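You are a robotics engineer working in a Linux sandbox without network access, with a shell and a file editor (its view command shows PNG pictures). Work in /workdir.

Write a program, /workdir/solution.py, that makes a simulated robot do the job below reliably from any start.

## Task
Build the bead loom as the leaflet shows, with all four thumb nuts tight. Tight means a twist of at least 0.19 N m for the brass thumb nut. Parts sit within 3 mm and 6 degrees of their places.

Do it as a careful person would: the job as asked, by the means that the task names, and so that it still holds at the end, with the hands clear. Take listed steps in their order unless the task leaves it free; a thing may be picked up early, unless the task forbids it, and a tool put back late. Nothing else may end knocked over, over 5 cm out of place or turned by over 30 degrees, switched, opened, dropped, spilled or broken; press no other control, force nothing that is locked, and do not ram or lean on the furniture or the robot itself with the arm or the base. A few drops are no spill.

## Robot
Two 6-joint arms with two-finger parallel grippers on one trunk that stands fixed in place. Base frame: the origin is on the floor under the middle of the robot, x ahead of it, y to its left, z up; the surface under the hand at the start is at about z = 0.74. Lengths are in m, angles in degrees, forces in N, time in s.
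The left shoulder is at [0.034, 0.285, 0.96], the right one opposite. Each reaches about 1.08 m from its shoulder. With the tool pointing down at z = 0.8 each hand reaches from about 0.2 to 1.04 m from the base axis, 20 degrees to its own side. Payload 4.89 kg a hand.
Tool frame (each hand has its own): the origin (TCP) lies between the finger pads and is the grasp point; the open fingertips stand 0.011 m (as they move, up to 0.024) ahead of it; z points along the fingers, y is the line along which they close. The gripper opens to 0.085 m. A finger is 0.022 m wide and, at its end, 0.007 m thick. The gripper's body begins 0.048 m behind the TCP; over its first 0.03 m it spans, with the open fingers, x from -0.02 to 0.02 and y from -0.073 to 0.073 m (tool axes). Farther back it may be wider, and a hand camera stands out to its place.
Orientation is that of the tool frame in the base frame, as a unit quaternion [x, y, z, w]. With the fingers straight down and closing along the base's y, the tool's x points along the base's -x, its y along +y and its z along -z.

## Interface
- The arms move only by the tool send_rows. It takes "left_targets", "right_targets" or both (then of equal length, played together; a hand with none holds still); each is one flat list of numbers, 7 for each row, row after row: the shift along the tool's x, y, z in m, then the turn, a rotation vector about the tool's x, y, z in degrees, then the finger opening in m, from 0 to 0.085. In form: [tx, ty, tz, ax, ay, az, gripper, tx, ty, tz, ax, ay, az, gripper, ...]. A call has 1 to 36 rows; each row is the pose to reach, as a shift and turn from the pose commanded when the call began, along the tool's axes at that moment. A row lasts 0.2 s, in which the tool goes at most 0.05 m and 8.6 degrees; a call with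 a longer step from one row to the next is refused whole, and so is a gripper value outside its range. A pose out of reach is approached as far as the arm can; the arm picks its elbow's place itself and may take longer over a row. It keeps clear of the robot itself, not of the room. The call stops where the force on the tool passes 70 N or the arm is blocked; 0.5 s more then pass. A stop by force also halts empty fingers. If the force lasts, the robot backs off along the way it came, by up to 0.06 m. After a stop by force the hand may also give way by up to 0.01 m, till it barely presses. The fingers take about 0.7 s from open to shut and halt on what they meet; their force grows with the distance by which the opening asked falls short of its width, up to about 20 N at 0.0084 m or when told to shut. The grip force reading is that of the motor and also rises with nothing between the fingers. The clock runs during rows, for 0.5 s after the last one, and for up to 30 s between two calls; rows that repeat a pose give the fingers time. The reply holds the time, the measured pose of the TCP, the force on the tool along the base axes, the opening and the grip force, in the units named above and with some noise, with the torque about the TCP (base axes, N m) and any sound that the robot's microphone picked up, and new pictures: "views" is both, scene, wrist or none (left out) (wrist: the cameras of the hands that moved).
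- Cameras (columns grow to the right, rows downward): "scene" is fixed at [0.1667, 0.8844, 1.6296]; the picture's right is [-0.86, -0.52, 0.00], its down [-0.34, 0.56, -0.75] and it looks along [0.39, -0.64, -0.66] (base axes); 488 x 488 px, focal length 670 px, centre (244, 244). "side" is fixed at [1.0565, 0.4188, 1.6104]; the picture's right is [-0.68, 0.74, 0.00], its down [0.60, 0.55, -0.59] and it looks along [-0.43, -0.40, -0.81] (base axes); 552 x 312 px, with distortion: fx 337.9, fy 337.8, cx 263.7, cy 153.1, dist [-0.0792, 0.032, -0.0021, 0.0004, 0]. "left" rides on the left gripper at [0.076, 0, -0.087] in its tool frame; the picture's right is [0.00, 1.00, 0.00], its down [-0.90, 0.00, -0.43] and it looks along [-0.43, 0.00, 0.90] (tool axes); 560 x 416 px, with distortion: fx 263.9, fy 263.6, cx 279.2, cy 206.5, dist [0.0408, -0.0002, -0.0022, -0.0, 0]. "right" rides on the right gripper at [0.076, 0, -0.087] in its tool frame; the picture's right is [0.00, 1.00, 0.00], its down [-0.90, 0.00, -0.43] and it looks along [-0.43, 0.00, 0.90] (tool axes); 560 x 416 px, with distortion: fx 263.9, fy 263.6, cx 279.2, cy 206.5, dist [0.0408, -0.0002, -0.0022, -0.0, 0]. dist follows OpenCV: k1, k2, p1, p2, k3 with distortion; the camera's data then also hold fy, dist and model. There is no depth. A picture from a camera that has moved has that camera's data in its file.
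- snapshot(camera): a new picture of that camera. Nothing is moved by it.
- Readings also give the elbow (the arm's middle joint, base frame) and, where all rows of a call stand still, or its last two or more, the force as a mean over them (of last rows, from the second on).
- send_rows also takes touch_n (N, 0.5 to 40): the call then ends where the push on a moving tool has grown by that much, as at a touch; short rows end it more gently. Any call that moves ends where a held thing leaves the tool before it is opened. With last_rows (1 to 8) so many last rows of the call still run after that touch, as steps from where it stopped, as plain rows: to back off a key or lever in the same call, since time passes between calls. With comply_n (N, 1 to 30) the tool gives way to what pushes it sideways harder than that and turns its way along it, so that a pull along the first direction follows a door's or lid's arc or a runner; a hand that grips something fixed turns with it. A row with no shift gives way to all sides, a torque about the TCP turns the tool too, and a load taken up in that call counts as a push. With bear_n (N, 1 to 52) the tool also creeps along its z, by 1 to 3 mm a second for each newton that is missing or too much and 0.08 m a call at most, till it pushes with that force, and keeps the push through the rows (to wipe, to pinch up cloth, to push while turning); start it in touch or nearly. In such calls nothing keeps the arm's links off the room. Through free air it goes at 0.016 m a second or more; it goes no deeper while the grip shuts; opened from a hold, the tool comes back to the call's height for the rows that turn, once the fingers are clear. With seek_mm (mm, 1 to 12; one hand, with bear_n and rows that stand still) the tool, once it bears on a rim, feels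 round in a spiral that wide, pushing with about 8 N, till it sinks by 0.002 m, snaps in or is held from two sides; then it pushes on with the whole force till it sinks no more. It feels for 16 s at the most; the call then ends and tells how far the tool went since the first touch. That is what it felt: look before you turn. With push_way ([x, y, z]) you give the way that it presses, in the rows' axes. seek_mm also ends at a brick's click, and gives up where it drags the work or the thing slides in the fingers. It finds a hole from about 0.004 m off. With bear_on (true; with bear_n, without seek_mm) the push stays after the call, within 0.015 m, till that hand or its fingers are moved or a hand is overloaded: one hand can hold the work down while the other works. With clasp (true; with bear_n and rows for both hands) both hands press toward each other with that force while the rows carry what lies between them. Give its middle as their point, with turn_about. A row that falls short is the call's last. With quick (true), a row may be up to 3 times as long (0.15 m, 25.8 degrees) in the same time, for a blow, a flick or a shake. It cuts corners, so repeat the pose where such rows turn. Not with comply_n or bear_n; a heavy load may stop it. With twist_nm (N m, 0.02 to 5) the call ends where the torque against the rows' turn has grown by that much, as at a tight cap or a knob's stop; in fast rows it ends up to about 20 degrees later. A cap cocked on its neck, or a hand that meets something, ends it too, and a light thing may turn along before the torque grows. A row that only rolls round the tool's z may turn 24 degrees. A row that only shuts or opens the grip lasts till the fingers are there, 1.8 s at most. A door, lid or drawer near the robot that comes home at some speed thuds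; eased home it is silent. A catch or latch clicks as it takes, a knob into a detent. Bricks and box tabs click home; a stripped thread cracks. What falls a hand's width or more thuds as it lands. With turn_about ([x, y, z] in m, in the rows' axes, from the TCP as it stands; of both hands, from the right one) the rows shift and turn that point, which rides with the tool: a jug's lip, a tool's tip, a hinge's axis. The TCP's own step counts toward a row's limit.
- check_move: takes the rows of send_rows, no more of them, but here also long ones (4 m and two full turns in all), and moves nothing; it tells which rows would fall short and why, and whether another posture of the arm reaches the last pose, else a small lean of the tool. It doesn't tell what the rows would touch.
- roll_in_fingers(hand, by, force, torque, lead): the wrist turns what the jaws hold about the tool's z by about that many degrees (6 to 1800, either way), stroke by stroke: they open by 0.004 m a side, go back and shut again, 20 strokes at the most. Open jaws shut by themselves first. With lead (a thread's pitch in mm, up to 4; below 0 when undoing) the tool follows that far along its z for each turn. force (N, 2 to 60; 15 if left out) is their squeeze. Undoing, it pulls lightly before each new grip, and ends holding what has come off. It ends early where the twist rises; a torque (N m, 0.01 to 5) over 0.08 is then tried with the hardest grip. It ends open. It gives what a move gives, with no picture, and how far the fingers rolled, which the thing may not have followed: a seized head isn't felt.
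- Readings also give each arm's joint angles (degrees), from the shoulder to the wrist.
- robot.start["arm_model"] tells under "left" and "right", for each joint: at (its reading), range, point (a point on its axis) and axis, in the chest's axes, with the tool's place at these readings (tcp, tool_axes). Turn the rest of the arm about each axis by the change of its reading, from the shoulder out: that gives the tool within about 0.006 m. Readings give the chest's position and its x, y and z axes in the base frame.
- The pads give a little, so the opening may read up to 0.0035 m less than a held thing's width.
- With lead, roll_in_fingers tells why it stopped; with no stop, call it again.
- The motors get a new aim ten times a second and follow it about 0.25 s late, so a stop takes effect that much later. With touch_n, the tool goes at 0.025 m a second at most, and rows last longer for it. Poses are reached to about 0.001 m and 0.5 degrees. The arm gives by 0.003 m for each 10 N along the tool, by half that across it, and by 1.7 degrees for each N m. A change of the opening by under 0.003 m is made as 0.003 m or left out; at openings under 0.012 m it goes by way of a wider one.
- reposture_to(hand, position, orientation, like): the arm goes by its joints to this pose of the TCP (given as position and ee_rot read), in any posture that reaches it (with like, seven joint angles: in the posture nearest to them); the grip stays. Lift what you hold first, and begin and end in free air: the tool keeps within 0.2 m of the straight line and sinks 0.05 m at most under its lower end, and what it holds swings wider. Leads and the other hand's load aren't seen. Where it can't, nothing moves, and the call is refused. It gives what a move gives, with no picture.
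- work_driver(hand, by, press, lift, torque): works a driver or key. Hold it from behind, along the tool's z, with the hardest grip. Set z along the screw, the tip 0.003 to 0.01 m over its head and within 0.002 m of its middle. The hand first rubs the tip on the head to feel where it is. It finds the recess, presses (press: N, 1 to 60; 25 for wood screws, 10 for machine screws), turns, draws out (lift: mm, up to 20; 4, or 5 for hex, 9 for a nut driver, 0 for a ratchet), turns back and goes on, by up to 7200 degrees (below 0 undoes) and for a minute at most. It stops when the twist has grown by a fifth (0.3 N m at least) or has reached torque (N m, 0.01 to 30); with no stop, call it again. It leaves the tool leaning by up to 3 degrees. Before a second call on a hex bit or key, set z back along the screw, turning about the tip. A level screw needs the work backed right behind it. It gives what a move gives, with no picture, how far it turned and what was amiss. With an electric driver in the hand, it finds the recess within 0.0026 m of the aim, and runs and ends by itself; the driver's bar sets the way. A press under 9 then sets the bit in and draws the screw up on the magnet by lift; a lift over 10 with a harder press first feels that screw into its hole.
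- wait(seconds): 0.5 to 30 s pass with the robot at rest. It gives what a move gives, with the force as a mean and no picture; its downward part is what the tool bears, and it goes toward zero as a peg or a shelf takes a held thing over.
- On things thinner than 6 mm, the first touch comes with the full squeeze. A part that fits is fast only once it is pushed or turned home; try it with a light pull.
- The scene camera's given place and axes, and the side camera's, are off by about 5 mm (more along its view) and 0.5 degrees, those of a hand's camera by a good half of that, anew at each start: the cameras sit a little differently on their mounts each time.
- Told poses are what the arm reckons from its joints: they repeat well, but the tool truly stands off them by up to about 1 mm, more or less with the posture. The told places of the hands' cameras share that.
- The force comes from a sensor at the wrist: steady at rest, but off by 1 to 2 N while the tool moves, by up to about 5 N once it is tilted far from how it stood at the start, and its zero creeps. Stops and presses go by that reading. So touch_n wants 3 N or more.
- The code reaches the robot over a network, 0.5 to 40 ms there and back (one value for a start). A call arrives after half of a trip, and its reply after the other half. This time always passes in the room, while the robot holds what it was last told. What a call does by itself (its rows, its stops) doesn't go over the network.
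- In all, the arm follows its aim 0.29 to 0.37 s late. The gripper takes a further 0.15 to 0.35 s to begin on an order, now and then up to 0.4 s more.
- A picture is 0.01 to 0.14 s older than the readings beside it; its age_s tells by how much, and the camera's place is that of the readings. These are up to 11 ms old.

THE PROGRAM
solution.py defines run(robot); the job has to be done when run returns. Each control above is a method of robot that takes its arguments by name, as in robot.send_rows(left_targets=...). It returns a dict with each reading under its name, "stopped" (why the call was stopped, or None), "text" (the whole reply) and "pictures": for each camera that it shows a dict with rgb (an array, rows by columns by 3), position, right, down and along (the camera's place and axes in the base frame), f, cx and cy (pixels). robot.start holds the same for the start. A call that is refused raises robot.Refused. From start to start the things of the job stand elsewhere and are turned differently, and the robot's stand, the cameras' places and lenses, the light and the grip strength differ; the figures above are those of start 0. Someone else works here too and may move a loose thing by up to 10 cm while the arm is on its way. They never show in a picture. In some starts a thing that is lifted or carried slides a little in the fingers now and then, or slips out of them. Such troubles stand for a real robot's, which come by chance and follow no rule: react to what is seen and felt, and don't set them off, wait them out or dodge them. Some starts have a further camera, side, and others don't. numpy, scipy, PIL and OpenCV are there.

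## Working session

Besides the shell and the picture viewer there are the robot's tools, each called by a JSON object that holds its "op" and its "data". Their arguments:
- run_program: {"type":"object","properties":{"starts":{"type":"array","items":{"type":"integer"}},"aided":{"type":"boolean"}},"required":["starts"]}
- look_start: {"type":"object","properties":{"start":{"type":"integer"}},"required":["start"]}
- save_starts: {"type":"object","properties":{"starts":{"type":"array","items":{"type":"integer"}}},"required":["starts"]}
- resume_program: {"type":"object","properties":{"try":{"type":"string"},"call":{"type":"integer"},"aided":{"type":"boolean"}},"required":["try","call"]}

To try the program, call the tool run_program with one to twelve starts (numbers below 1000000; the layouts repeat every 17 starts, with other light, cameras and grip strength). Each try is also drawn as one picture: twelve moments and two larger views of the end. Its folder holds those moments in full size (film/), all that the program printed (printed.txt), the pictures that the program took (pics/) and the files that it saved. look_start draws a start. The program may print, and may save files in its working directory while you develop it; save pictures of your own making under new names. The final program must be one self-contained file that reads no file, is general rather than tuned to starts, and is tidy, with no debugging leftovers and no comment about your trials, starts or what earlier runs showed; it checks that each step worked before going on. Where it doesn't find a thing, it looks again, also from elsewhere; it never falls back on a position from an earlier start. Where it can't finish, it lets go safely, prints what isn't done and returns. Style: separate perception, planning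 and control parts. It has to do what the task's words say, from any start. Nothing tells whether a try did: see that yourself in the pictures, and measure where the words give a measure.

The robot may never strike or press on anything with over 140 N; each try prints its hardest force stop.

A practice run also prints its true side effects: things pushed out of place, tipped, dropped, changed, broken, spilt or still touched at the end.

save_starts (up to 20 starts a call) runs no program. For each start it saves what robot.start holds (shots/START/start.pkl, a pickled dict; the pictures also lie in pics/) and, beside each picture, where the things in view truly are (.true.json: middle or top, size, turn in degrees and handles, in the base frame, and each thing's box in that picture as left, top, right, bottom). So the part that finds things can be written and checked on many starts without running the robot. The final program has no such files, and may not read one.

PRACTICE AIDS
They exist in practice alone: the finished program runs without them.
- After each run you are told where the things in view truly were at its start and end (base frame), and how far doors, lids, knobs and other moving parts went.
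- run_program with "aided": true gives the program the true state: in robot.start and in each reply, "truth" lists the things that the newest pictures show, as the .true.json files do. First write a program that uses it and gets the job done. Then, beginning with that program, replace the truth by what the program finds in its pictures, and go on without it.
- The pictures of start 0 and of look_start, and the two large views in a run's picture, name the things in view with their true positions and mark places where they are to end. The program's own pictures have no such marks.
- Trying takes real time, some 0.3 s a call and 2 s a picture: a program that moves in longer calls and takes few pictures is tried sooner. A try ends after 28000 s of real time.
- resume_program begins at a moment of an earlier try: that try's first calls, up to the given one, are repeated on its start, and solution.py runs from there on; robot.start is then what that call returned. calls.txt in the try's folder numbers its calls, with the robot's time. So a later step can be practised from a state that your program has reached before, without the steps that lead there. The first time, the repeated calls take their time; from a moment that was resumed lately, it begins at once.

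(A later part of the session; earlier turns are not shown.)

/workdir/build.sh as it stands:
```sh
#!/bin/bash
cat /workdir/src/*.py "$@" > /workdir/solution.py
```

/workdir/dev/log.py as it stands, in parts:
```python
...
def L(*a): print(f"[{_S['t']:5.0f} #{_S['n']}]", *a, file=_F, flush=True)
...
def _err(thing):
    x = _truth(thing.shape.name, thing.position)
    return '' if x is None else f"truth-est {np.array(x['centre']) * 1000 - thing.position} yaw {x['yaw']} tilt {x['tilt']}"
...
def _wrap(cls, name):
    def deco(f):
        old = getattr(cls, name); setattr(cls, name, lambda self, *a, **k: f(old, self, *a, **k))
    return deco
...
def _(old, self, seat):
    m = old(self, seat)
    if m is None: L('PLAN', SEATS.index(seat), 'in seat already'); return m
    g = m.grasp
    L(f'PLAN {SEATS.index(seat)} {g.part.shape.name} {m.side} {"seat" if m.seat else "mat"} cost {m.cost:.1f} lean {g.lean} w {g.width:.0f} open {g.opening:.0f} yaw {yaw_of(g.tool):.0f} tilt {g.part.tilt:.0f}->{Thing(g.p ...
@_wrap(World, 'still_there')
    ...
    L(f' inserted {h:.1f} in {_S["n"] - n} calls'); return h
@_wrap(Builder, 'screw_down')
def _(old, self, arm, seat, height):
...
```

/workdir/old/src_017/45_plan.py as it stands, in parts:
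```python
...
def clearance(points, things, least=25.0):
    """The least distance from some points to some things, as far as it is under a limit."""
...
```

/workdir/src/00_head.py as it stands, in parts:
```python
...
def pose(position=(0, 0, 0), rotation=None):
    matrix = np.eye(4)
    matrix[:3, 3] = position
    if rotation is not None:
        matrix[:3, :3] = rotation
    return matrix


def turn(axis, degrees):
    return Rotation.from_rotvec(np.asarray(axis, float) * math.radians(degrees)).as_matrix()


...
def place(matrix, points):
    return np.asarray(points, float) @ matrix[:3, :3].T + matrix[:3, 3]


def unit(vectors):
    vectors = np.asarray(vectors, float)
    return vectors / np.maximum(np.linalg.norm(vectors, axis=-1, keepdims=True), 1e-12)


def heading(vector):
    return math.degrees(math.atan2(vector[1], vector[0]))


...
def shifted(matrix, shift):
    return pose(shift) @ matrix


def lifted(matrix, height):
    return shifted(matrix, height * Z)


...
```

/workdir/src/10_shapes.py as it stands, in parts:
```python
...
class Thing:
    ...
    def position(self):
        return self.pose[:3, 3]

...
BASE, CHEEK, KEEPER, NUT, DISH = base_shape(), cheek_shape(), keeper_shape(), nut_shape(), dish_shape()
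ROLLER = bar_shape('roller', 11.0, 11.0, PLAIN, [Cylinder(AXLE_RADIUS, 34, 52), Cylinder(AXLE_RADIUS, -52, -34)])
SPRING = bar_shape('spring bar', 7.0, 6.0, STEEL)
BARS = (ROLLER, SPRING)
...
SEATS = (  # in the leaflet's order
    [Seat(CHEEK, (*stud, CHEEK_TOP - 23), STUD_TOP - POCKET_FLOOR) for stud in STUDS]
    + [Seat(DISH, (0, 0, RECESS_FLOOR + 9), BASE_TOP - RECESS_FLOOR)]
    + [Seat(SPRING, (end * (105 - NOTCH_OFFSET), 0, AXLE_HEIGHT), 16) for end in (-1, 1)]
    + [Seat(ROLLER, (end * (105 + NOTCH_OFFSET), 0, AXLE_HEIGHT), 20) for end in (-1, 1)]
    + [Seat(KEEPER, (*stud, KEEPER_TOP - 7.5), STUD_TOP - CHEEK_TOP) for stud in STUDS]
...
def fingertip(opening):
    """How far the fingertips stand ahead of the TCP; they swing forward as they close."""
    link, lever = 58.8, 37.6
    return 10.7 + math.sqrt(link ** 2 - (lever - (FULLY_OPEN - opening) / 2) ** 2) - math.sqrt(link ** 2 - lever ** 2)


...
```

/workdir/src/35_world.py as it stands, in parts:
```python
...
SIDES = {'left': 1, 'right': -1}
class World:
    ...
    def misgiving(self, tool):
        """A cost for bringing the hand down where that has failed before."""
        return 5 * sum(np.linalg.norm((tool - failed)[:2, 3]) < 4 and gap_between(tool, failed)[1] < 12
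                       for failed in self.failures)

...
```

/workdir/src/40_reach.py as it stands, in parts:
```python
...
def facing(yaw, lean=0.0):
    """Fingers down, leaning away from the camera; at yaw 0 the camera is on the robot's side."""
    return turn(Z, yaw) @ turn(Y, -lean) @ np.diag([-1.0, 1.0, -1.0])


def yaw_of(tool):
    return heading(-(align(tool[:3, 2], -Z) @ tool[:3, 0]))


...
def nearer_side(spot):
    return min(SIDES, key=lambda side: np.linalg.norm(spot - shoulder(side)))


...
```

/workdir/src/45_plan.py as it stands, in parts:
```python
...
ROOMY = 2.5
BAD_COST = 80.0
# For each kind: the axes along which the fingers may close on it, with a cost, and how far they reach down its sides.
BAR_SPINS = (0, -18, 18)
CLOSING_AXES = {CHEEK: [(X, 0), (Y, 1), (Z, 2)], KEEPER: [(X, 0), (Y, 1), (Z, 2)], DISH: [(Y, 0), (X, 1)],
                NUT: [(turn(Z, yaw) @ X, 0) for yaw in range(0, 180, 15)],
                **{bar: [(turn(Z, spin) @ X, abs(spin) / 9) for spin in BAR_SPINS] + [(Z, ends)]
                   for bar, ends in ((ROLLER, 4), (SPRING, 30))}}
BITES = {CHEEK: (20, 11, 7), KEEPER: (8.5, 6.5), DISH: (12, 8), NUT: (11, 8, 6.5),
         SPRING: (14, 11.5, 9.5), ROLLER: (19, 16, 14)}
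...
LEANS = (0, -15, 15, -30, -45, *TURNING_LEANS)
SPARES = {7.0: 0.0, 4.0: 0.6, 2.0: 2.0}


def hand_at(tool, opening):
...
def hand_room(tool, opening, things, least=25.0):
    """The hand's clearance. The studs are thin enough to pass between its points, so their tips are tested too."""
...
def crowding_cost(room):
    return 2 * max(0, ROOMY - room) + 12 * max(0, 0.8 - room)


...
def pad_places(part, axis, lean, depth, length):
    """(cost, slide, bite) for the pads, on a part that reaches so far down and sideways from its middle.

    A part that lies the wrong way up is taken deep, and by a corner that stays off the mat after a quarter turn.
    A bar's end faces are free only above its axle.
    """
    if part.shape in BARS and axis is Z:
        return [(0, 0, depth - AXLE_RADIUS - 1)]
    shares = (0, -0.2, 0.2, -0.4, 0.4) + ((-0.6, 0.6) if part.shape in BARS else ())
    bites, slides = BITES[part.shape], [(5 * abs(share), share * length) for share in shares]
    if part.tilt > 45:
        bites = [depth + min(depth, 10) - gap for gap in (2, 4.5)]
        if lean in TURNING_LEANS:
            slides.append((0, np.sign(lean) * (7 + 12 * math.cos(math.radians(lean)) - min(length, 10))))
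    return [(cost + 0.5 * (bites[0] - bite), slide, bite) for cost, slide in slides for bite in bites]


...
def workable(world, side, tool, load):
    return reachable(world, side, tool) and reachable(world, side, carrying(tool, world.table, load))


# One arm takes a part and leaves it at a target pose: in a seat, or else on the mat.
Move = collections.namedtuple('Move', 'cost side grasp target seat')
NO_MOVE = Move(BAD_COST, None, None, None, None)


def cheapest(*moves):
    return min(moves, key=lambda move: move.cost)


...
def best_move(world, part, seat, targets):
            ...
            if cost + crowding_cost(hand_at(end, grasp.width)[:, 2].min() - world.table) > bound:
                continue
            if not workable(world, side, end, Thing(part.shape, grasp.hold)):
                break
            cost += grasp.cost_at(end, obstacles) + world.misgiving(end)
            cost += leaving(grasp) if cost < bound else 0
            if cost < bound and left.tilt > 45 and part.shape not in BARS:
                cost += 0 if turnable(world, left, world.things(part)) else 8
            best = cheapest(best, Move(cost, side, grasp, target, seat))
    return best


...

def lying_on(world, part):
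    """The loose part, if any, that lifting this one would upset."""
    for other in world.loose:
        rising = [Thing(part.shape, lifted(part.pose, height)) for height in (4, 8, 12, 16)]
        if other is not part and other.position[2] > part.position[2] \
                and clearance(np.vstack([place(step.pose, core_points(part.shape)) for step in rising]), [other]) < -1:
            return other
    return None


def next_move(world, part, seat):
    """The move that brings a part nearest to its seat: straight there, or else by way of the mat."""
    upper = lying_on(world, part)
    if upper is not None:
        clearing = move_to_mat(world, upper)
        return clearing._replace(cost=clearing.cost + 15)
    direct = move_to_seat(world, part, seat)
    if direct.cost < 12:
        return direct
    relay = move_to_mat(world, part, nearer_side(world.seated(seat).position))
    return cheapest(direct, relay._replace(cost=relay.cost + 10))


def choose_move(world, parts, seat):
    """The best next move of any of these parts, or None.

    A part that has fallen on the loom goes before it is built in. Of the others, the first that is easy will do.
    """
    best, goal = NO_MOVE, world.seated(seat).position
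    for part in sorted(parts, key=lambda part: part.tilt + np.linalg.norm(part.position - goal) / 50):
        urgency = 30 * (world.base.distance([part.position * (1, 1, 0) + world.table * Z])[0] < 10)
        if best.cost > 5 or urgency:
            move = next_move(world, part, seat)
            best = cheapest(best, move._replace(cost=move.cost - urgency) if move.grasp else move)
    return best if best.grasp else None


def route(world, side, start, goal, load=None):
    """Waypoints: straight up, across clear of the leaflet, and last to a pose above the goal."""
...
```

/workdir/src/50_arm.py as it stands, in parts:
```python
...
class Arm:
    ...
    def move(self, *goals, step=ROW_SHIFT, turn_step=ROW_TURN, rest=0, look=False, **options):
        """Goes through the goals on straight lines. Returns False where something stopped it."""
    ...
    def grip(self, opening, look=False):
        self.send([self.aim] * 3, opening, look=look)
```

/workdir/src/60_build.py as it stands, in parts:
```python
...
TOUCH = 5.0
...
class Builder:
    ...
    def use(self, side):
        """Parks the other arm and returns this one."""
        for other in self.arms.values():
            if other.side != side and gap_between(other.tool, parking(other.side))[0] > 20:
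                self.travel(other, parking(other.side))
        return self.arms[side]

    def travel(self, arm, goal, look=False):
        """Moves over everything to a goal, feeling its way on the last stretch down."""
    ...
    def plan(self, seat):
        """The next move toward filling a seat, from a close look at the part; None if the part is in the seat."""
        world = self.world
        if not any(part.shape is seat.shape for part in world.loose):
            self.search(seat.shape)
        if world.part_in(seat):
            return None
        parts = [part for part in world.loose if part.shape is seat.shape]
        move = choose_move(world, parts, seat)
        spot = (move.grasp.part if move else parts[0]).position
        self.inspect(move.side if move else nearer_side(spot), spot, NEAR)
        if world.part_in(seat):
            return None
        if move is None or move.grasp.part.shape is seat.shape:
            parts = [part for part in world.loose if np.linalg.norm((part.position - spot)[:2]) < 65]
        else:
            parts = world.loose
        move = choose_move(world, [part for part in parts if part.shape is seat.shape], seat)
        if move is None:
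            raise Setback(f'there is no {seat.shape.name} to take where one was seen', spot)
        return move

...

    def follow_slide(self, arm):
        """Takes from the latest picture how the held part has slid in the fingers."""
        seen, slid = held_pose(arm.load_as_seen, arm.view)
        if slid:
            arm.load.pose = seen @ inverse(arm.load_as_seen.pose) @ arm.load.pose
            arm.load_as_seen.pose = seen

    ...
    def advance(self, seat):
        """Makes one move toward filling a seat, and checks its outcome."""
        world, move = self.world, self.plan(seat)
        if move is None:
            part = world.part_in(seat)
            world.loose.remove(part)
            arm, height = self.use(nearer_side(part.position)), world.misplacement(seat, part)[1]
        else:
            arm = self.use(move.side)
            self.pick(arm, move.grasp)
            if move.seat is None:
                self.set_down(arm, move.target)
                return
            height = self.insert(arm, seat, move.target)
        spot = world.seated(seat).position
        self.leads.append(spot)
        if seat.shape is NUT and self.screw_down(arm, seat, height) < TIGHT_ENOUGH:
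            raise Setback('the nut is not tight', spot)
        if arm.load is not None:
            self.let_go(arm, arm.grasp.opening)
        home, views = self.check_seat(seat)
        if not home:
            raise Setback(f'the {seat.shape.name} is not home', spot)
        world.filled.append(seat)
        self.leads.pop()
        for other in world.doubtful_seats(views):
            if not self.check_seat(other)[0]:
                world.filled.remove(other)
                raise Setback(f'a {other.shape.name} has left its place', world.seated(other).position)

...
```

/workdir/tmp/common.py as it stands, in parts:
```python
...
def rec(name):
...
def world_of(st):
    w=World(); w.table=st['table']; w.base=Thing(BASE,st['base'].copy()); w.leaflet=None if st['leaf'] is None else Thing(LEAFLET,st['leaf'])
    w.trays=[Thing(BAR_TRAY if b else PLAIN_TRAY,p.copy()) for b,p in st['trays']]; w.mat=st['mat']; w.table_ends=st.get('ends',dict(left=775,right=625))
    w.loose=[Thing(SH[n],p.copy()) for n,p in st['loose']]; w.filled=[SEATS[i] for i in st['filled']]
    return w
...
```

{"op": "run_program", "data": {"starts": [0,9,10], "aided": true}}

```text
start 0: the program ran to its end; ended at 334 s after 102 calls; force stops 0; side effects: none; picture: runs/020_start0/film.png
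truly, at the start (base frame, m): loom base middle [0.734, -0.026, 0.783], turned -95.0 degrees; loom cheek middle [0.616, 0.213, 0.769], turned -77.0 degrees; axle keeper middle [0.595, 0.305, 0.753], turned -77.0 degrees; loom cheek middle [0.672, 0.226, 0.769], turned -77.0 degrees; axle keeper middle [0.651, 0.318, 0.753], turned -77.0 degrees; loom cheek middle [0.729, 0.239, 0.769], turned -77.0 degrees; axle keeper middle [0.708, 0.331, 0.753], turned -77.0 degrees; loom cheek middle [0.785, 0.252, 0.769], turned -77.0 degrees; axle keeper middle [0.764, 0.344, 0.753], turned -77.0 degrees; warp roller middle [0.756, -0.24, 0.762], turned -88.0 degrees; spring bar middle [0.591, -0.448, 0.747], turned -125.0 degrees; warp roller middle [0.758, -0.328, 0.762], turned -88.0 degrees; spring bar middle [0.713, -0.464, 0.747], turned 68.0 degrees; bead dish middle [0.642, -0.349, 0.755], turned 180.0 degrees; brass thumb nut middle [0.616, -0.251, 0.753], turned 92.0 degrees; brass thumb nut middle [0.617, -0.296, 0.753], turned 92.0 degrees
truly, at the end (base frame, m): loom base middle [0.734, -0.026, 0.783], turned -95.0 degrees; loom cheek middle [0.616, 0.213, 0.769], turned -77.0 degrees; axle keeper middle [0.595, 0.305, 0.753], turned -77.0 degrees; loom cheek middle [0.672, 0.226, 0.769], turned -77.0 degrees; axle keeper middle [0.651, 0.318, 0.753], turned -77.0 degrees; loom cheek middle [0.729, 0.239, 0.769], turned -77.0 degrees; axle keeper middle [0.708, 0.331, 0.753], turned -77.0 degrees; loom cheek middle [0.785, 0.252, 0.769], turned -77.0 degrees; axle keeper middle [0.764, 0.344, 0.753], turned -77.0 degrees; warp roller middle [0.756, -0.24, 0.762], turned -88.0 degrees; spring bar middle [0.573, -0.106, 0.747], turned 0.0 degrees; warp roller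 middle [0.758, -0.328, 0.762], turned -88.0 degrees; spring bar middle [0.723, -0.469, 0.747], turned 69.0 degrees; bead dish middle [0.642, -0.348, 0.755], turned 179.0 degrees; brass thumb nut middle [0.616, -0.251, 0.753], turned 92.0 degrees; brass thumb nut middle [0.617, -0.296, 0.753], turned 92.0 degrees

start 9: the program ran to its end; ended at 347 s after 105 calls; force stops 0; side effects: none; picture: runs/020_start9/film.png
truly, at the start (base frame, m): loom base middle [0.541, -0.058, 0.783], turned -71.0 degrees; loom cheek middle [0.457, 0.197, 0.769], turned -89.0 degrees; axle keeper middle [0.456, 0.291, 0.753], turned -89.0 degrees; loom cheek middle [0.515, 0.198, 0.769], turned -89.0 degrees; axle keeper middle [0.514, 0.292, 0.753], turned -89.0 degrees; loom cheek middle [0.573, 0.198, 0.769], turned -89.0 degrees; axle keeper middle [0.572, 0.292, 0.753], turned -89.0 degrees; loom cheek middle [0.631, 0.199, 0.769], turned -89.0 degrees; axle keeper middle [0.63, 0.293, 0.753], turned -89.0 degrees; warp roller middle [0.61, -0.298, 0.762], turned -90.0 degrees; spring bar middle [0.61, -0.342, 0.762], turned -90.0 degrees; warp roller middle [0.61, -0.386, 0.762], turned -90.0 degrees; spring bar middle [0.61, -0.508, 0.747], turned 61.0 degrees; bead dish middle [0.506, -0.421, 0.755], turned -4.0 degrees; brass thumb nut middle [0.47, -0.305, 0.753], turned 90.0 degrees; brass thumb nut middle [0.47, -0.35, 0.753], turned 90.0 degrees
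truly, at the end (base frame, m): loom base middle [0.541, -0.058, 0.783], turned -71.0 degrees; loom cheek middle [0.457, 0.197, 0.769], turned -89.0 degrees; axle keeper middle [0.456, 0.291, 0.753], turned -89.0 degrees; loom cheek middle [0.515, 0.198, 0.769], turned -89.0 degrees; axle keeper middle [0.514, 0.292, 0.753], turned -89.0 degrees; loom cheek middle [0.573, 0.198, 0.769], turned -89.0 degrees; axle keeper middle [0.572, 0.292, 0.753], turned -89.0 degrees; loom cheek middle [0.631, 0.199, 0.769], turned -89.0 degrees; axle keeper middle [0.63, 0.293, 0.753], turned -89.0 degrees; warp roller middle [0.615, -0.305, 0.762], turned -84.0 degrees; spring bar middle [0.62, -0.349, 0.762], turned -84.0 degrees; warp roller middle [0.626, -0.392, 0.762], turned -85.0 degrees; spring bar middle [0.599, -0.508, 0.747], turned 71.0 degrees; bead dish middle [0.526, -0.438, 0.755], turned 1.0 degrees; brass thumb nut middle [0.48, -0.334, 0.753], turned 98.0 degrees; brass thumb nut middle [0.487, -0.379, 0.753], turned 99.0 degrees

start 10: the program ran to its end; ended at 329 s after 106 calls; force stops 0; side effects: none; picture: runs/020_start10/film.png
truly, at the start (base frame, m): loom base middle [0.556, 0.024, 0.783], turned -84.0 degrees; loom cheek middle [0.421, 0.282, 0.769], turned -92.0 degrees; axle keeper middle [0.425, 0.375, 0.753], turned -92.0 degrees; loom cheek middle [0.479, 0.279, 0.769], turned -92.0 degrees; axle keeper middle [0.483, 0.373, 0.753], turned -92.0 degrees; loom cheek middle [0.537, 0.277, 0.769], turned -92.0 degrees; axle keeper middle [0.541, 0.371, 0.753], turned -92.0 degrees; loom cheek middle [0.595, 0.275, 0.769], turned -92.0 degrees; axle keeper middle [0.599, 0.369, 0.753], turned -92.0 degrees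; warp roller middle [0.608, -0.201, 0.762], turned -94.0 degrees; spring bar middle [0.605, -0.245, 0.762], turned -94.0 degrees; warp roller middle [0.601, -0.289, 0.762], turned -94.0 degrees; spring bar middle [0.592, -0.409, 0.747], turned 55.0 degrees; bead dish middle [0.483, -0.319, 0.755], turned -4.0 degrees; brass thumb nut middle [0.5, -0.185, 0.753], turned -114.0 degrees; brass thumb nut middle [0.462, -0.259, 0.753], turned -4.0 degrees
truly, at the end (base frame, m): loom base middle [0.556, 0.024, 0.783], turned -84.0 degrees; loom cheek middle [0.421, 0.282, 0.769], turned -92.0 degrees; axle keeper middle [0.425, 0.375, 0.753], turned -92.0 degrees; loom cheek middle [0.479, 0.279, 0.769], turned -92.0 degrees; axle keeper middle [0.483, 0.373, 0.753], turned -92.0 degrees; loom cheek middle [0.537, 0.277, 0.769], turned -92.0 degrees; axle keeper middle [0.541, 0.371, 0.753], turned -92.0 degrees; loom cheek middle [0.595, 0.275, 0.769], turned -92.0 degrees; axle keeper middle [0.599, 0.369, 0.753], turned -92.0 degrees; warp roller middle [0.626, -0.212, 0.762], turned -88.0 degrees; spring bar middle [0.628, -0.256, 0.762], turned -88.0 degrees; warp roller middle [0.633, -0.3, 0.762], turned -88.0 degrees; spring bar middle [0.58, -0.41, 0.747], turned 73.0 degrees; bead dish middle [0.516, -0.345, 0.755], turned 2.0 degrees; brass thumb nut middle [0.522, -0.214, 0.753], turned -107.0 degrees; brass thumb nut middle [0.494, -0.293, 0.753], turned 4.0 degrees
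```

```bash
cd /workdir && for s in 0 9; do sed -n '/TRY/,$p' runs/020_start$s/log.txt | grep -v inspect | cut -c1-150 | grep -E 'TRY|OK|SETBACK|held|w (6|5|4)' | head -42; echo; done
```

```text
[  137 #33] TRY 4.5 0.273746945045709 [ 590.8 -447.6  745.6] truth-est [ 0.2 -0.4  1.4] yaw -125.0 tilt 124
[  144 #35]    . [-432.4  107.9  129.2] yaw 54.8 F [ 0.1  0.3 -0.2] Tz 0.03 w 78.3 
[  147 #36]    . [-432.6  107.2   65.2] yaw 54.9 F [-0.3 -0.4  0.1] Tz 0.03 w 78.3 
[  147 #36] SETBACK the spring bar has moved [ 590.8 -447.6  745.6]
[  148 #37]    . [-432.7  107.1   65.3] yaw 54.9 F [-0.6 -0.1  0.2] Tz 0.03 w 78.3 
[  161 #42] TRY 5.5 18.53105565796311 [ 603.1 -546.9  745.7] truth-est [-1.1 -0.1  1.3] yaw -6.0 tilt 22
[  178 #47]    . [-530.9   86.9   29.3] yaw -6.0 F [-1.   1.1  5.9] Tz -0.03 w 63.1 
[  178 #47]  held  [ 0.  -0.1 -1.2] pitch -0.1 0.40->0.48 w 63.1 truth-est [-0.1 -0.1  1.2] yaw -6.0 tilt 10
[  179 #48]    . [-531.    87.    15.8] yaw -6.0 F [ 0.  -0.8 -1. ] Tz 0.05 w 50.5  the held thing left the tool; the commanded pose 
[  179 #48] SETBACK the spring bar slipped [ 602.  -546.7  776.8]
[  195 #54] TRY 7 5.22070794593171 [ 713.1 -464.1  745.7] truth-est [-0.1  0.1  1.3] yaw 68.0 tilt 20
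[  203 #56]    . [-439.3  -16.1  129.1] yaw 68.7 F [-0.1  0.  -0.4] Tz 0.03 w 78.3 
[  206 #57]    . [-439.2  -16.3   62.8] yaw 68.6 F [ 0.1 -0.2  0.4] Tz 0.03 w 78.3 
[  210 #58]    . [-439.5  -16.3   24.8] yaw 68.7 F [ 0.  -0.3  0.5] Tz 0.04 w 78.3 
[  211 #59]    . [-439.3  -16.5   29. ] yaw 68.2 F [-0.5  1.3  7.7] Tz 0.04 w 62.7 
[  211 #59]  held  [-0.1  0.  -1.1] pitch -9.2 0.48->0.53 w 62.7 truth-est [ 0.4 -0.8  1.2] yaw 68.0 tilt 11
[  213 #60]    . [-438.9  -15.7   17.1] yaw 68.1 F [ 0.1  0.  -0.6] Tz 0.0 w 50.5  the held thing left the tool; the commanded pose 
[  213 #60] SETBACK the spring bar slipped [ 712.6 -463.7  777.8]
[  215 #61]    . [-438.9  -15.7   39.2] yaw 68.1 F [ 0.2 -0.1 -0.8] Tz 0.0 w 78.3 
[  227 #66] TRY 4.5 37.008978263213265 [ 605.5 -553.3  745.7] truth-est [-0.5  0.3  1.3] yaw -2.0 tilt 11
[  245 #71]    . [-537.3   84.3   29.6] yaw -1.6 F [ 0.7 -1.6  2.8] Tz 0.12 w 63.5 
[  245 #71]  held SLID [-6.6  0.   5. ] pitch -18.8 0.06->0.57 w 63.5 truth-est [2.4 0.3 1.3] yaw -2.0 tilt 11
[  247 #72]    . [-537.    83.8   26. ] yaw -1.5 F [ 0.3 -1.6 -1.7] Tz 0.12 w 63.5 
[  248 #73]    . [-383.2  110.7  112.1] yaw -1.4 F [ 0.4 -1.7 -1. ] Tz 0.15 w 50.5  the held thing left the tool; the commanded pose 
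[  248 #73] SETBACK the spring bar slipped [ 590.5 -397.4  873.4]
[  264 #79] TRY 5.5 0.34167522750065793 [ 717.8 -466.4  745.6] truth-est [0.2 0.4 1.4] yaw 68.0 tilt 11
[  274 #81]    . [-440.7  -21.   129.5] yaw 68.2 F [-0.4 -0.1 -0.5] Tz 0.01 w 78.3 
[  278 #82]    . [-440.9  -20.7   64.2] yaw 68.4 F [-0.1 -0.1 -0.2] Tz 0.02 w 78.3 
[  281 #83]    . [-440.9  -21.    26.5] yaw 68.2 F [-0.7 -0.1  0.6] Tz 0.02 w 78.3 
[  283 #84]    . [-440.7  -21.1   30.7] yaw 68.4 F [-2.8  0.3  7.9] Tz 0.01 w 61.2 
[  283 #84]  held SLID [-7.2 -0.   6.9] pitch -18.7 0.32->0.73 w 61.2 truth-est [ 1.1 -0.7  2.3] yaw 68.0 tilt 11
[  285 #85]    . [-441.4  -21.    17.2] yaw 68.2 F [ 0.2 -0.5 -0.2] Tz 0.0 w 50.5  the held thing left the tool; the commanded pose 
[  285 #85] SETBACK the spring bar slipped [ 717.8 -466.3  779.6]
[  287 #86]    . [-441.1  -21.2   40.9] yaw 68.2 F [ 0.2 -0.5 -0.2] Tz 0.0 w 78.3 
[  299 #91] TRY 7 5.4853460299049175 [ 607.4 -453.2  749.6] truth-est [-0.4  0.2  1.4] yaw 19.0 tilt 8
[  318 #96]    . [-440.1   88.3   32. ] yaw 19.8 F [-0.5 -0.1  6.4] Tz 0.0 w 63.5 
[  318 #96]  held SLID [-6.7  0.   7.6] pitch -4.5 0.42->0.73 w 63.5 truth-est [-0.7 -0.3  1.4] yaw 20.0 tilt 7
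[  320 #97]    . [-437.3   90.6   27. ] yaw 19.7 F [-0.2 -0.2 -0.9] Tz -0.02 w 63.5 
[  323 #98]    . [-93.1 160.3 111.4] yaw -0.1 F [ 0.1 -1.1 -0.8] Tz 0.0 w 63.5 
[  327 #99]    . [-94.1 161.5  26.7] yaw 0.0 F [ 0.4 -0.2 -0.2] Tz 0.01 w 63.5 
[  327 #99]  held  [-1.9  0.   2.7] pitch -7.0 0.34->0.36 w 63.5 truth-est [-6.8 -0.9  8.3] yaw 0.0 tilt 0
[  331 #100]    . [-94.5 162.    7.2] yaw -0.0 F [-0.3 -0.3  0.8] Tz 0.0 w 63.5  the force on the tool changed by as much as was a

[  136 #33] TRY 4.5 0.30366829365575 [ 610.8 -508.2  746.6] truth-est [-0.8  0.2  0.4] yaw 61.0 tilt 169
[  145 #35]    . [-448.1   79.6  129.9] yaw 60.7 F [-0.2 -0.9  0. ] Tz 0.01 w 77.9 
[  149 #36]    . [-448.2   79.4   64.9] yaw 60.6 F [ 0.2 -0.7  1.1] Tz 0.01 w 77.9 
[  152 #37]    . [-448.1   79.2   27.5] yaw 60.7 F [ 0.  -0.4  0.1] Tz 0.01 w 77.9 
[  155 #38]    . [-448.3   79.    33.8] yaw 60.6 F [ 1.  -1.2  3.1] Tz 0.0 w 50.8  the held thing left the tool; the commanded pose 
[  157 #39]    . [-448.6   78.9   32.7] yaw 60.7 F [-0.2 -1.1  0.2] Tz 0.01 w 77.9 
[  159 #40]    . [-448.3   79.1   57.9] yaw 60.7 F [-0.1 -0.9 -0.1] Tz -0.01 w 77.9 
[  159 #40] SETBACK the fingers did not close on the spring bar [ 610.7 -508.   746.6]
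[  160 #41]    . [-448.3   79.1   57.8] yaw 60.7 F [ 0.1 -0.9 -0.1] Tz -0.01 w 77.9 
[  172 #46] TRY 5.5 7.264896431242402 [ 604.5 -504.3  746.6] truth-est [-0.5  0.3  0.4] yaw 61.0 tilt 169
[  182 #48]    . [-442.7   83.7  128.9] yaw 60.8 F [ 0.1 -0.8  0.2] Tz 0.0 w 77.9 
[  186 #49]    . [-442.6   84.1   64.2] yaw 60.7 F [ 0.  -0.8  0.6] Tz 0.0 w 77.9 
[  189 #50]    . [-442.7   84.8   26.1] yaw 60.7 F [ 0.1 -0.6  1. ] Tz 0.0 w 77.9 
[  192 #51]    . [-442.8   83.8   34.9] yaw 60.7 F [ 0.4 -0.7  0.6] Tz -0.01 w 50.0  the held thing left the tool; the commanded pose 
[  194 #52]    . [-443.2   82.9   35. ] yaw 60.7 F [-0.1 -1.1  0. ] Tz -0.01 w 77.9 
[  195 #53]    . [-443.1   83.3   59.7] yaw 60.7 F [ 0.  -0.5  0. ] Tz -0.03 w 77.9 
[  195 #53] SETBACK the fingers did not close on the spring bar [ 604.3 -504.   746.6]
[  197 #54]    . [-443.1   83.3   59.8] yaw 60.7 F [ 0.1 -0.4  0. ] Tz -0.02 w 77.9 
[  209 #59] TRY 7 5.465203793986367 [ 604.3 -505.2  746.6] truth-est [-0.3  0.2  0.4] yaw 63.0 tilt 169
[  227 #64]    . [-443.2   85.    31.2] yaw -117.3 F [-1.7  0.3 16.9] Tz -0.02 w 59.6 
[  232 #66] SETBACK the fingers did not close on the spring bar [ 604.1 -505.2  746.6]
[  245 #72] TRY 4.5 6.429378375441071 [ 602.2 -506.2  746.6] truth-est [-0.2  0.2  0.4] yaw 67.0 tilt 169
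[  254 #74]    . [-444.8   86.1  128.9] yaw 67.0 F [ 0.  -0.6  0.6] Tz -0.01 w 78.3 
[  258 #75]    . [-444.2   86.6   65.5] yaw 67.0 F [ 0.  -0.7  0.5] Tz 0.0 w 78.3 
[  261 #76]    . [-443.9   87.1   27.7] yaw 67.0 F [ 0.1 -0.9  0.5] Tz 0.0 w 78.3 
[  267 #77]    . [-443.9   86.8   33.9] yaw 67.0 F [-2.7  0.  15. ] Tz 0.01 w 53.1 
[  270 #78]    . [-444.    86.5   34.7] yaw 67.0 F [ 0.1 -1.3 -0.5] Tz -0.03 w 78.3 
[  272 #79]    . [-443.7   86.7   52.2] yaw 67.0 F [ 0.4 -0.8 -0.8] Tz -0.03 w 78.3 
[  272 #79] SETBACK the fingers did not close on the spring bar [ 602.1 -506.2  746.6]
[  273 #80]    . [-443.6   86.7   52. ] yaw 67.0 F [ 0.2 -1.2 -0.7] Tz -0.03 w 78.3 
[  285 #85] TRY 5.5 27.845172847208115 [ 600.5 -506.8  746.6] truth-est [-0.5 -0.2  0.4] yaw 69.0 tilt 169
[  299 #87]    . [-444.5   88.7  129.3] yaw 68.9 F [ 0.2 -0.6  0.1] Tz -0.01 w 72.5 
[  302 #88]    . [-443.5   89.2   64.5] yaw 68.8 F [ 0.7 -0.4 -0.2] Tz 0.0 w 72.5 
[  305 #89]    . [-443.9   88.6   27.2] yaw 68.8 F [ 0.4 -0.9  3.9] Tz 0.01 w 72.9 
[  307 #90]    . [-444.3   88.2   31.7] yaw 68.8 F [-1.8  0.3 13.3] Tz -0.03 w 58.8 
[  310 #91]    . [-444.8   87.7   34.8] yaw 68.8 F [ 0.1 -0.8 -0.4] Tz -0.02 w 72.0 
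[  312 #92]    . [-444.1   89.    51.4] yaw 68.8 F [ 0.5 -0.4 -0.4] Tz -0.03 w 72.0 
[  312 #92] SETBACK the fingers did not close on the spring bar [ 600.4 -506.7  746.6]
[  313 #93]    . [-444.    89.    51.5] yaw 68.8 F [ 0.2 -0.5 -0.2] Tz -0.03 w 77.9 
[  326 #98] TRY 7 74.39707856465236 [ 599.3 -507.8  746.6] truth-est [-0.3 -0.2  0.4] yaw 71.0 tilt 169
[  346 #104] SETBACK the fingers did not close on the spring bar [ 599.4 -507.8  746.6]
```

```bash
cd /workdir
python - <<'E'
p='src/45_plan.py'
s=open(p).read()
def rep(a,b):
    global s
    assert s.count(a)==1,(a,s.count(a)); s=s.replace(a,b)
rep('''BAR_SPINS = (0, -18, 18)
CLOSING_AXES = {CHEEK: [(X, 0), (Y, 1), (Z, 2)], KEEPER: [(X, 0), (Y, 1), (Z, 2)], DISH: [(Y, 0), (X, 1)],
                NUT: [(turn(Z, yaw) @ X, 0) for yaw in range(0, 180, 15)],
                **{bar: [(turn(Z, spin) @ X, abs(spin) / 9) for spin in BAR_SPINS] + [(Z, ends)]
                   for bar, ends in ((ROLLER, 4), (SPRING, 30))}}
''','''BAR_SPINS = (0, -18, 18)
ACROSS_A_BAR = [(turn(Z, spin) @ X, abs(spin) / 9) for spin in BAR_SPINS]
CLOSING_AXES = {CHEEK: [(X, 0), (Y, 1), (Z, 2)], KEEPER: [(X, 0), (Y, 1), (Z, 2)], DISH: [(Y, 0), (X, 1)],
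                NUT: [(turn(Z, yaw) @ X, 0) for yaw in range(0, 180, 15)],
                SPRING: ACROSS_A_BAR, ROLLER: ACROSS_A_BAR + [(Z, 4)]}
''')
rep("    A bar's end faces are free only above its axle.","    A roller's end faces are free only above its axle.")
rep("    if part.shape in BARS and axis is Z:","    if part.shape is ROLLER and axis is Z:")
rep("SPARES = {7.0: 0.0, 4.0: 0.6, 2.0: 2.0}\n","SPARES = {7.0: 0.0, 4.0: 0.6, 2.0: 2.0}\nROLLING_OPENING = 12.0\n")
rep('''Move = collections.namedtuple('Move', 'cost side grasp target seat')
NO_MOVE = Move(BAD_COST, None, None, None, None)
''','''Move = collections.namedtuple('Move', 'cost side part grasp target seat')
NO_MOVE = Move(BAD_COST, None, None, None, None, None)

# The fingertips of one hand stroke over the top of a bar, from one pose to another, and so roll it along.
Stroke = collections.namedtuple('Stroke', 'cost side part start end')
''')
rep("Move(cost, side, grasp, target, seat))","Move(cost, side, part, grasp, target, seat))")
rep('''def lying_on(world, part):''','''def roll_clear(world, bar):
    """The stroke that rolls a bar away from what it lies too close to for the fingers."""
    if bar.shape not in BARS or abs(bar.pose[2, 2]) > 0.1:
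        return NO_MOVE
    best, things, along = NO_MOVE, world.things(bar), bar.pose[:3, 2]
    body = place(bar.pose, bar.shape.shell)
    upper = body[body[:, 2] > bar.position[2] - 2]
    top = bar.position + (bar.shape.body.radius - 2 + fingertip(ROLLING_OPENING)) * Z
    for away in (unit(np.cross(along, Z)), unit(np.cross(Z, along))):
        rooms = [clearance(upper + shift * away, things) for shift in range(0, 21, 4)]
        if min(rooms[1:]) < 1 or rooms[-1] < rooms[0] + 4:
            continue
        for side, ahead, slide, facing_away in itertools.product(SIDES, range(-5, 8, 2), (0, -18, 18), (1, -1)):
            start = pose(top + ahead * away + slide * along, facing(heading(facing_away * away)))
            stroke = [shifted(start, shift * away) for shift in np.linspace(0, 26 - 2 * ahead, 4)]
            cost = 22 + ahead / 2 + abs(slide) / 18 + abs(yaw_of(start)) / 200 + (side != nearer_side(top))
            if cost < best.cost and workable(world, side, start, None):
                room = min(hand_room(tool, ROLLING_OPENING, things, ROOMY) for tool in stroke)
                cost += crowding_cost(room + 1) + world.misgiving(start)
                best = cheapest(best, Stroke(cost, side, bar, start, stroke[-1]))
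    return best


def lying_on(world, part):''')
rep('''    """The move that brings a part nearest to its seat: straight there, or else by way of the mat."""''',
'''    """The move that brings a part nearest to its seat: straight there, by way of the mat, or first into the open."""''')
rep("    return cheapest(direct, relay._replace(cost=relay.cost + 10))","    return cheapest(direct, relay._replace(cost=relay.cost + 10), roll_clear(world, part))")
rep("if move.grasp else move)","if move.part else move)")
rep("return best if best.grasp else None","return best if best.part else None")
open(p,'w').write(s)

p='src/60_build.py'
s=open(p).read()
rep("(move.grasp.part if move else parts[0])","(move.part if move else parts[0])")
rep("move.grasp.part.shape is seat.shape","move.part.shape is seat.shape")
rep('''    def follow_slide(self, arm):''','''    def roll_along(self, arm, stroke):
        """Rolls a bar with the fingertips."""
        arm.grip(ROLLING_OPENING)
        self.travel(arm, lifted(stroke.start, 12))
        if not (arm.move(stroke.start, step=2, rest=1, touch_n=3 * TOUCH)
                and arm.move(stroke.end, step=2.5, touch_n=3 * TOUCH)):
            self.world.failures.append(stroke.start)
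        arm.move(lifted(arm.aim, 20), step=4)

    def follow_slide(self, arm):''')
rep('''        world, move = self.world, self.plan(seat)
        if move is None:''','''        world, move = self.world, self.plan(seat)
        if isinstance(move, Stroke):
            self.roll_along(self.use(move.side), move)
            return
        if move is None:''')
open(p,'w').write(s)

p='dev/log.py'
s=open(p).read()
rep("    g = m.grasp\n","    if isinstance(m, Stroke): L(f'PLAN {SEATS.index(seat)} ROLL {m.side} cost {m.cost:.1f} start', m.start[:3, 3] - m.part.position, 'way', m.end[:3, 3] - m.start[:3, 3], 'at', m.part.position, _err(m.part)); return m\n    g = m.grasp\n")
rep("@_wrap(Builder, 'screw_down')","""@_wrap(Builder, 'roll_along')
def _(old, self, arm, stroke):
    _S['v'] = 1
    try: old(self, arm, stroke)
    finally: _S['v'] = 0
@_wrap(Builder, 'screw_down')""")
open(p,'w').write(s)
E
sed -n 1,94p src/10_shapes.py; grep -n "def clearance" -A14 src/*.py
```

```text
# ============================================================================ the things and their shapes
# An edge sample is a row: point, tangent, the normals of the two faces that meet there, and its kind.
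# A hollow is darker inside than outside; bare steel is bluer than what lies behind it.

PLAIN, HOLLOW, STEEL = range(3)


def straight_edge(start, end, normal, other_normal, step, kind=PLAIN):
    start, end = np.asarray(start, float), np.asarray(end, float)
    length = np.linalg.norm(end - start)
    count = max(1, round((length - 2) / step))
    along = 1 + (np.arange(count) + 0.5) / count * (length - 2)
    rest = np.r_[unit(end - start), unit(normal), unit(other_normal), kind]
    return np.c_[start + along[:, None] * rest[:3], np.tile(rest, (count, 1))]


def ring_edge(radius, z, normal, other_normal, count, kind=PLAIN):
    """A circle round z; each normal is given as (outward, up)."""
    angle = (np.arange(count) + 0.5) * 2 * np.pi / count
    out = np.c_[np.cos(angle), np.sin(angle), np.zeros(count)]
    normals = [unit(n[0] * out + n[1] * Z) for n in (normal, other_normal)]
    return np.c_[radius * out + z * Z, np.cross(Z, out), normals[0], normals[1], np.full(count, kind)]


def frame_edges(half_x, half_y, z, normal, other_normal, step, at=(0, 0), corner=0.0, kind=PLAIN):
    """A level rectangle without its corners; each normal is given as (outward, up)."""
    middle, edges = np.array([at[0], at[1], z], float), []
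    for out, along, far, long in ((X, Y, half_x, half_y), (Y, X, half_y, half_x)):
        for side in (out, -out):
            normals = [n[0] * side + n[1] * Z for n in (normal, other_normal)]
            ends = [middle + far * side + sign * (long - corner) * along for sign in (-1, 1)]
            edges.append(straight_edge(*ends, *normals, step, kind))
    return np.vstack(edges)


def upright_edges(half_x, half_y, low, high, step, at=(0, 0)):
    return np.vstack([straight_edge((at[0] + a * half_x, at[1] + b * half_y, low),
                                    (at[0] + a * half_x, at[1] + b * half_y, high), a * X, b * Y, step)
                      for a, b in itertools.product((-1, 1), repeat=2)])


def turned_edges(profile, count, kind=PLAIN):
    """The circles of a turned part whose (radius, z) outline runs from its foot to its top."""
    steps = np.diff(profile, axis=0)
    normals = [(0, -1)] + [(dz, -dr) for dr, dz in steps] + [(0, 1)]
    return np.vstack([ring_edge(*point, below, above, count, kind)
                      for point, below, above in zip(profile, normals, normals[1:])])


def flank_edges(cylinder, kind, eye, step=3.0):
    """The two lines that bound a cylinder as seen from a point."""
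    toward = np.r_[eye[:2] - cylinder.at, 0]
    spread = math.degrees(math.acos(min(1.0, cylinder.radius / max(np.linalg.norm(toward), 1e-6))))
    edges = []
    for side in (-1, 1):
        out = turn(Z, side * spread) @ unit(toward)
        foot = np.r_[cylinder.at, 0] + cylinder.radius * out
        facing = np.cross(out, Z) * side
        edges.append(straight_edge(foot + cylinder.low * Z, foot + cylinder.high * Z,
                                   out + facing, out - facing, step, kind))
    return np.vstack(edges)


class Shape:
    """What a kind of thing is like: solids that hide and block, edges that show, and a body for the pads."""

    def __init__(self, name, solids, edges=(), flanks=(), material=None, coloured=None, opaque=None, body=None, up=Z):
        self.name, self.solids, self.flanks, self.body, self.up = name, solids, flanks, body or solids[0], up
        self.material, self.coloured, self.opaque = material, coloured or solids, opaque or solids
        self.fixed_edges = np.vstack(edges) if len(edges) else np.zeros((0, 13))
        self.corners = np.vstack([solid.corners() for solid in solids])
        self.radius = np.linalg.norm(self.corners, axis=1).max()

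    def edges(self, eye):
        return np.vstack([self.fixed_edges] + [flank_edges(*flank, eye) for flank in self.flanks])

    def distance(self, points):
        return np.min([solid.distance(points) for solid in self.solids], axis=0)

    def shell(self):
        return np.vstack([solid.shell for solid in self.solids])

    def filling(self, step):
        """Points spread evenly through the solids."""
        axes = [np.linspace(low + 1, high - 1, max(2, round((high - low) / step)))
                for low, high in zip(self.corners.min(0), self.corners.max(0))]
        points = np.stack(np.meshgrid(*axes), -1).reshape(-1, 3)
        return points[self.distance(points) < 0]


class Thing:
    def __init__(self, shape, where):
src/30_search.py:148:def clearance(points, things, least=25.0):
src/30_search.py-149-    """The least distance from some points to some things, as far as it is under a limit."""
src/30_search.py-150-    along = np.ascontiguousarray(points.T)
src/30_search.py-151-    for thing in things:
src/30_search.py-152-        corners, margin = place(thing.pose, thing.shape.corners), max(least, 0)
src/30_search.py-153-        near = (along > corners.min(0)[:, None] - margin) & (along < corners.max(0)[:, None] + margin)
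src/30_search.py-154-        if near.all(0).any():
src/30_search.py-155-            least = min(least, thing.distance(points[near.all(0)]).min())
src/30_search.py-156-    return least
src/30_search.py-157-
src/30_search.py-158-
src/30_search.py-159-def overlap(thing, others, depth=2.5):
src/30_search.py-160-    """The share of a thing that would lie deeper than this inside others."""
src/30_search.py-161-    points = place(thing.pose, core_points(thing.shape))
src/30_search.py-162-    return max([(other.distance(points) < -depth).mean() for other in others], default=0.0)
```

```bash
cd /workdir && python - <<'E'
p='src/45_plan.py'
s=open(p).read()
def rep(a,b):
    global s
    assert s.count(a)==1,(a,s.count(a)); s=s.replace(a,b)
rep("upper = body[body[:, 2] > bar.position[2] - 2]","upper = body[body[:, 2] > bar.position[2] - 1]")
rep("for shift in range(0, 21, 4)]","for shift in (0, 4, 8, 12)]")
rep("rooms[-1] < rooms[0] + 4:","max(rooms) < rooms[0] + 2:")
open(p,'w').write(s)
E
cat tmp/p3.py; cat > tmp/p5.py <<'E'
exec(open('/workdir/tmp/common.py').read())
def show(m,p):
    if m is None or m.part is None: return 'none'
    if isinstance(m,Stroke): return f'ROLL {m.side} {m.cost:.1f} start {m.start[:3,3]-p.position} way {m.end[:3,3]-m.start[:3,3]} yaw {yaw_of(m.start):.0f}'
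    return f'{"seat" if m.seat else "mat"} {m.side} {m.cost:.1f} lean {m.grasp.lean} open {m.grasp.opening:.0f}'
for run,N in (('019_start26',240),('019_start24',195),('019_start19',246)):
    for tag,n,V,T,k in rec(run):
        if n==N and tag=='inspect': break
    w=world_of(k['after']); p=min((p for p in w.loose if p.shape is SPRING),key=lambda p:np.linalg.norm(p.position-k['spot']))
    for i in range(4):
        t=time.time(); m=choose_move(w,[p],SEATS[6]); print(run,p.position,show(m,p),f'{time.time()-t:.0f}s')
        if not isinstance(m,Stroke): break
        p.pose=shifted(p.pose,6*unit(m.end[:3,3]-m.start[:3,3]))
E
OMP_NUM_THREADS=1 python tmp/p5.py
```

```text
# bars lying beside the loom
exec(open('/workdir/tmp/common.py').read())
R=[r for r in rec('017_start11') if r[0]=='inspect' and r[1]==242][0]
for shape,filled in ((SPRING,6),):
  for x,y,yaw in ((-183,-30,0),(-165,0,0),(-170,40,0),(165,0,0),(-105,75,90),(-105,-90,90),(-50,-72,90),(0,75,90)):
    w=world_of(R[4]['after']); w.filled=SEATS[:filled]; r=shape.solids[0].radius
    p=Thing(shape,w.base.pose@pose((x,y,r),turn(Z,yaw)@turn(X,90))); p.pose=spun_level(p); w.loose=[q for q in w.loose if q.shape is not shape]+[p]
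    t=time.time(); m=choose_move(w,[p],SEATS[filled])
    print(shape.name,x,y,yaw,None if m is None else f'cost {m.cost:.1f} w {m.grasp.width:.0f} open {m.grasp.opening:.0f} lean {m.grasp.lean} seat {m.seat is not None}',f'{time.time()-t:.1f}s')
019_start26 [ 580.76 -257.23  745.89] ROLL right 23.9 start [ 0.    3.   29.28] way [ 0.03 20.    0.  ] yaw 90 8s
019_start26 [ 580.77 -251.23  745.89] ROLL right 21.9 start [18.   -3.03 29.28] way [ 0.05 32.    0.  ] yaw 90 8s
019_start26 [ 580.77 -245.23  745.89] ROLL right 21.4 start [17.99 -5.03 29.28] way [ 0.05 36.    0.  ] yaw 90 9s
019_start26 [ 580.78 -239.23  745.89] seat right 4.9 lean 0 open 18 0s
019_start24 [ 762.51 -226.31  745.51] ROLL right 21.9 start [-0.16  0.99 29.28] way [  4.56 -27.63   0.  ] yaw -81 7s
019_start24 [ 763.48 -232.23  745.51] ROLL right 21.9 start [17.27  5.89 29.28] way [  5.21 -31.57   0.  ] yaw -81 7s
019_start24 [ 764.46 -238.15  745.51] seat right 7.2 lean 0 open 22 1s
019_start19 [ 756.25 -273.4   759.06] ROLL right 22.9 start [-0.24  0.97 29.28] way [-5.69 23.31  0.  ] yaw -76 8s
019_start19 [ 754.83 -267.57  759.06] ROLL right 19.9 start [ 1.19 -4.86 29.28] way [-8.54 34.97  0.  ] yaw -76 7s
019_start19 [ 753.4  -261.74  759.06] seat right 6.9 lean 0 open 18 1s
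```

```bash
cd /workdir && cat > dev/stop.py <<'E'
# ---- development: stop early
def _setup(b):
    old = b.world.open_seats
    adv = Builder.advance
    def advance(self, seat):
        if SEATS.index(seat) >= STOP_AT: raise SystemExit
        adv(self, seat)
    Builder.advance = advance
    build = b.build
    def safe():
        try: build()
        except SystemExit: pass
    b.build = safe
STOP_AT = 7
E
./build.sh dev/log.py dev/stop.py
```

```text
(no output)
```

{"op": "resume_program", "data": {"try": "019_start26", "call": 237, "aided": true}}

```text
start 26: the program ran to its end; ended at 3348 s after 973 calls; force stops 0; side effects: none; picture: runs/021_start26/film.png
truly, at the start (base frame, m): loom base middle [0.541, -0.058, 0.783], turned -71.0 degrees; loom cheek middle [0.457, 0.197, 0.769], turned -89.0 degrees; axle keeper middle [0.456, 0.291, 0.753], turned -89.0 degrees; loom cheek middle [0.515, 0.198, 0.769], turned -89.0 degrees; axle keeper middle [0.514, 0.292, 0.753], turned -89.0 degrees; loom cheek middle [0.573, 0.198, 0.769], turned -89.0 degrees; axle keeper middle [0.572, 0.292, 0.753], turned -89.0 degrees; loom cheek middle [0.631, 0.199, 0.769], turned -89.0 degrees; axle keeper middle [0.63, 0.293, 0.753], turned -89.0 degrees; warp roller middle [0.61, -0.298, 0.762], turned -90.0 degrees; spring bar middle [0.61, -0.342, 0.762], turned -90.0 degrees; warp roller middle [0.61, -0.386, 0.762], turned -90.0 degrees; spring bar middle [0.61, -0.508, 0.747], turned 61.0 degrees; bead dish middle [0.506, -0.421, 0.755], turned -4.0 degrees; brass thumb nut middle [0.47, -0.305, 0.753], turned 90.0 degrees; brass thumb nut middle [0.47, -0.35, 0.753], turned 90.0 degrees
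truly, at the end (base frame, m): loom base middle [0.541, -0.058, 0.783], turned -71.0 degrees; loom cheek middle [0.47, 0.028, 0.782], turned -72.0 degrees; axle keeper middle [0.456, 0.291, 0.753], turned -89.0 degrees; loom cheek middle [0.537, -0.171, 0.782], turned -71.0 degrees; axle keeper middle [0.514, 0.292, 0.753], turned -89.0 degrees; loom cheek middle [0.545, 0.054, 0.782], turned -72.0 degrees; axle keeper middle [0.572, 0.292, 0.753], turned -89.0 degrees; loom cheek middle [0.613, -0.145, 0.782], turned -71.0 degrees; axle keeper middle [0.63, 0.293, 0.753], turned -89.0 degrees; warp roller middle [0.61, -0.298, 0.762], turned -90.0 degrees; spring bar middle [0.569, -0.14, 0.796], turned -71.0 degrees; warp roller middle [0.61, -0.386, 0.762], turned -90.0 degrees; spring bar middle [0.58, -0.257, 0.747], turned 90.0 degrees; bead dish middle [0.542, -0.058, 0.768], turned -71.0 degrees; brass thumb nut middle [0.47, -0.305, 0.753], turned 90.0 degrees; brass thumb nut middle [0.47, -0.35, 0.753], turned 90.0 degrees
Trying again: the base is not to be seen.
Trying again: the base is not to be seen.
Trying again: the base is not to be seen.
Trying again: the base is not to be seen.
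Trying again: the base is not to be seen.
Trying again: the base is not to be seen.
Trying again: the base is not to be seen.
Trying again: the base is not to be seen.
Trying again: the base is not to be seen.
Trying again: the base is not to be seen.
Trying again: the base is not to be seen.
Trying again: the base is not to be seen.
Trying again: the base is not to be seen.
Trying again: the base is not to be seen.
Trying again: the base is not to be seen.
Trying again: the base is not to be seen.
Trying again: the base is not to be seen.
Trying again: the base is not to be seen.
```

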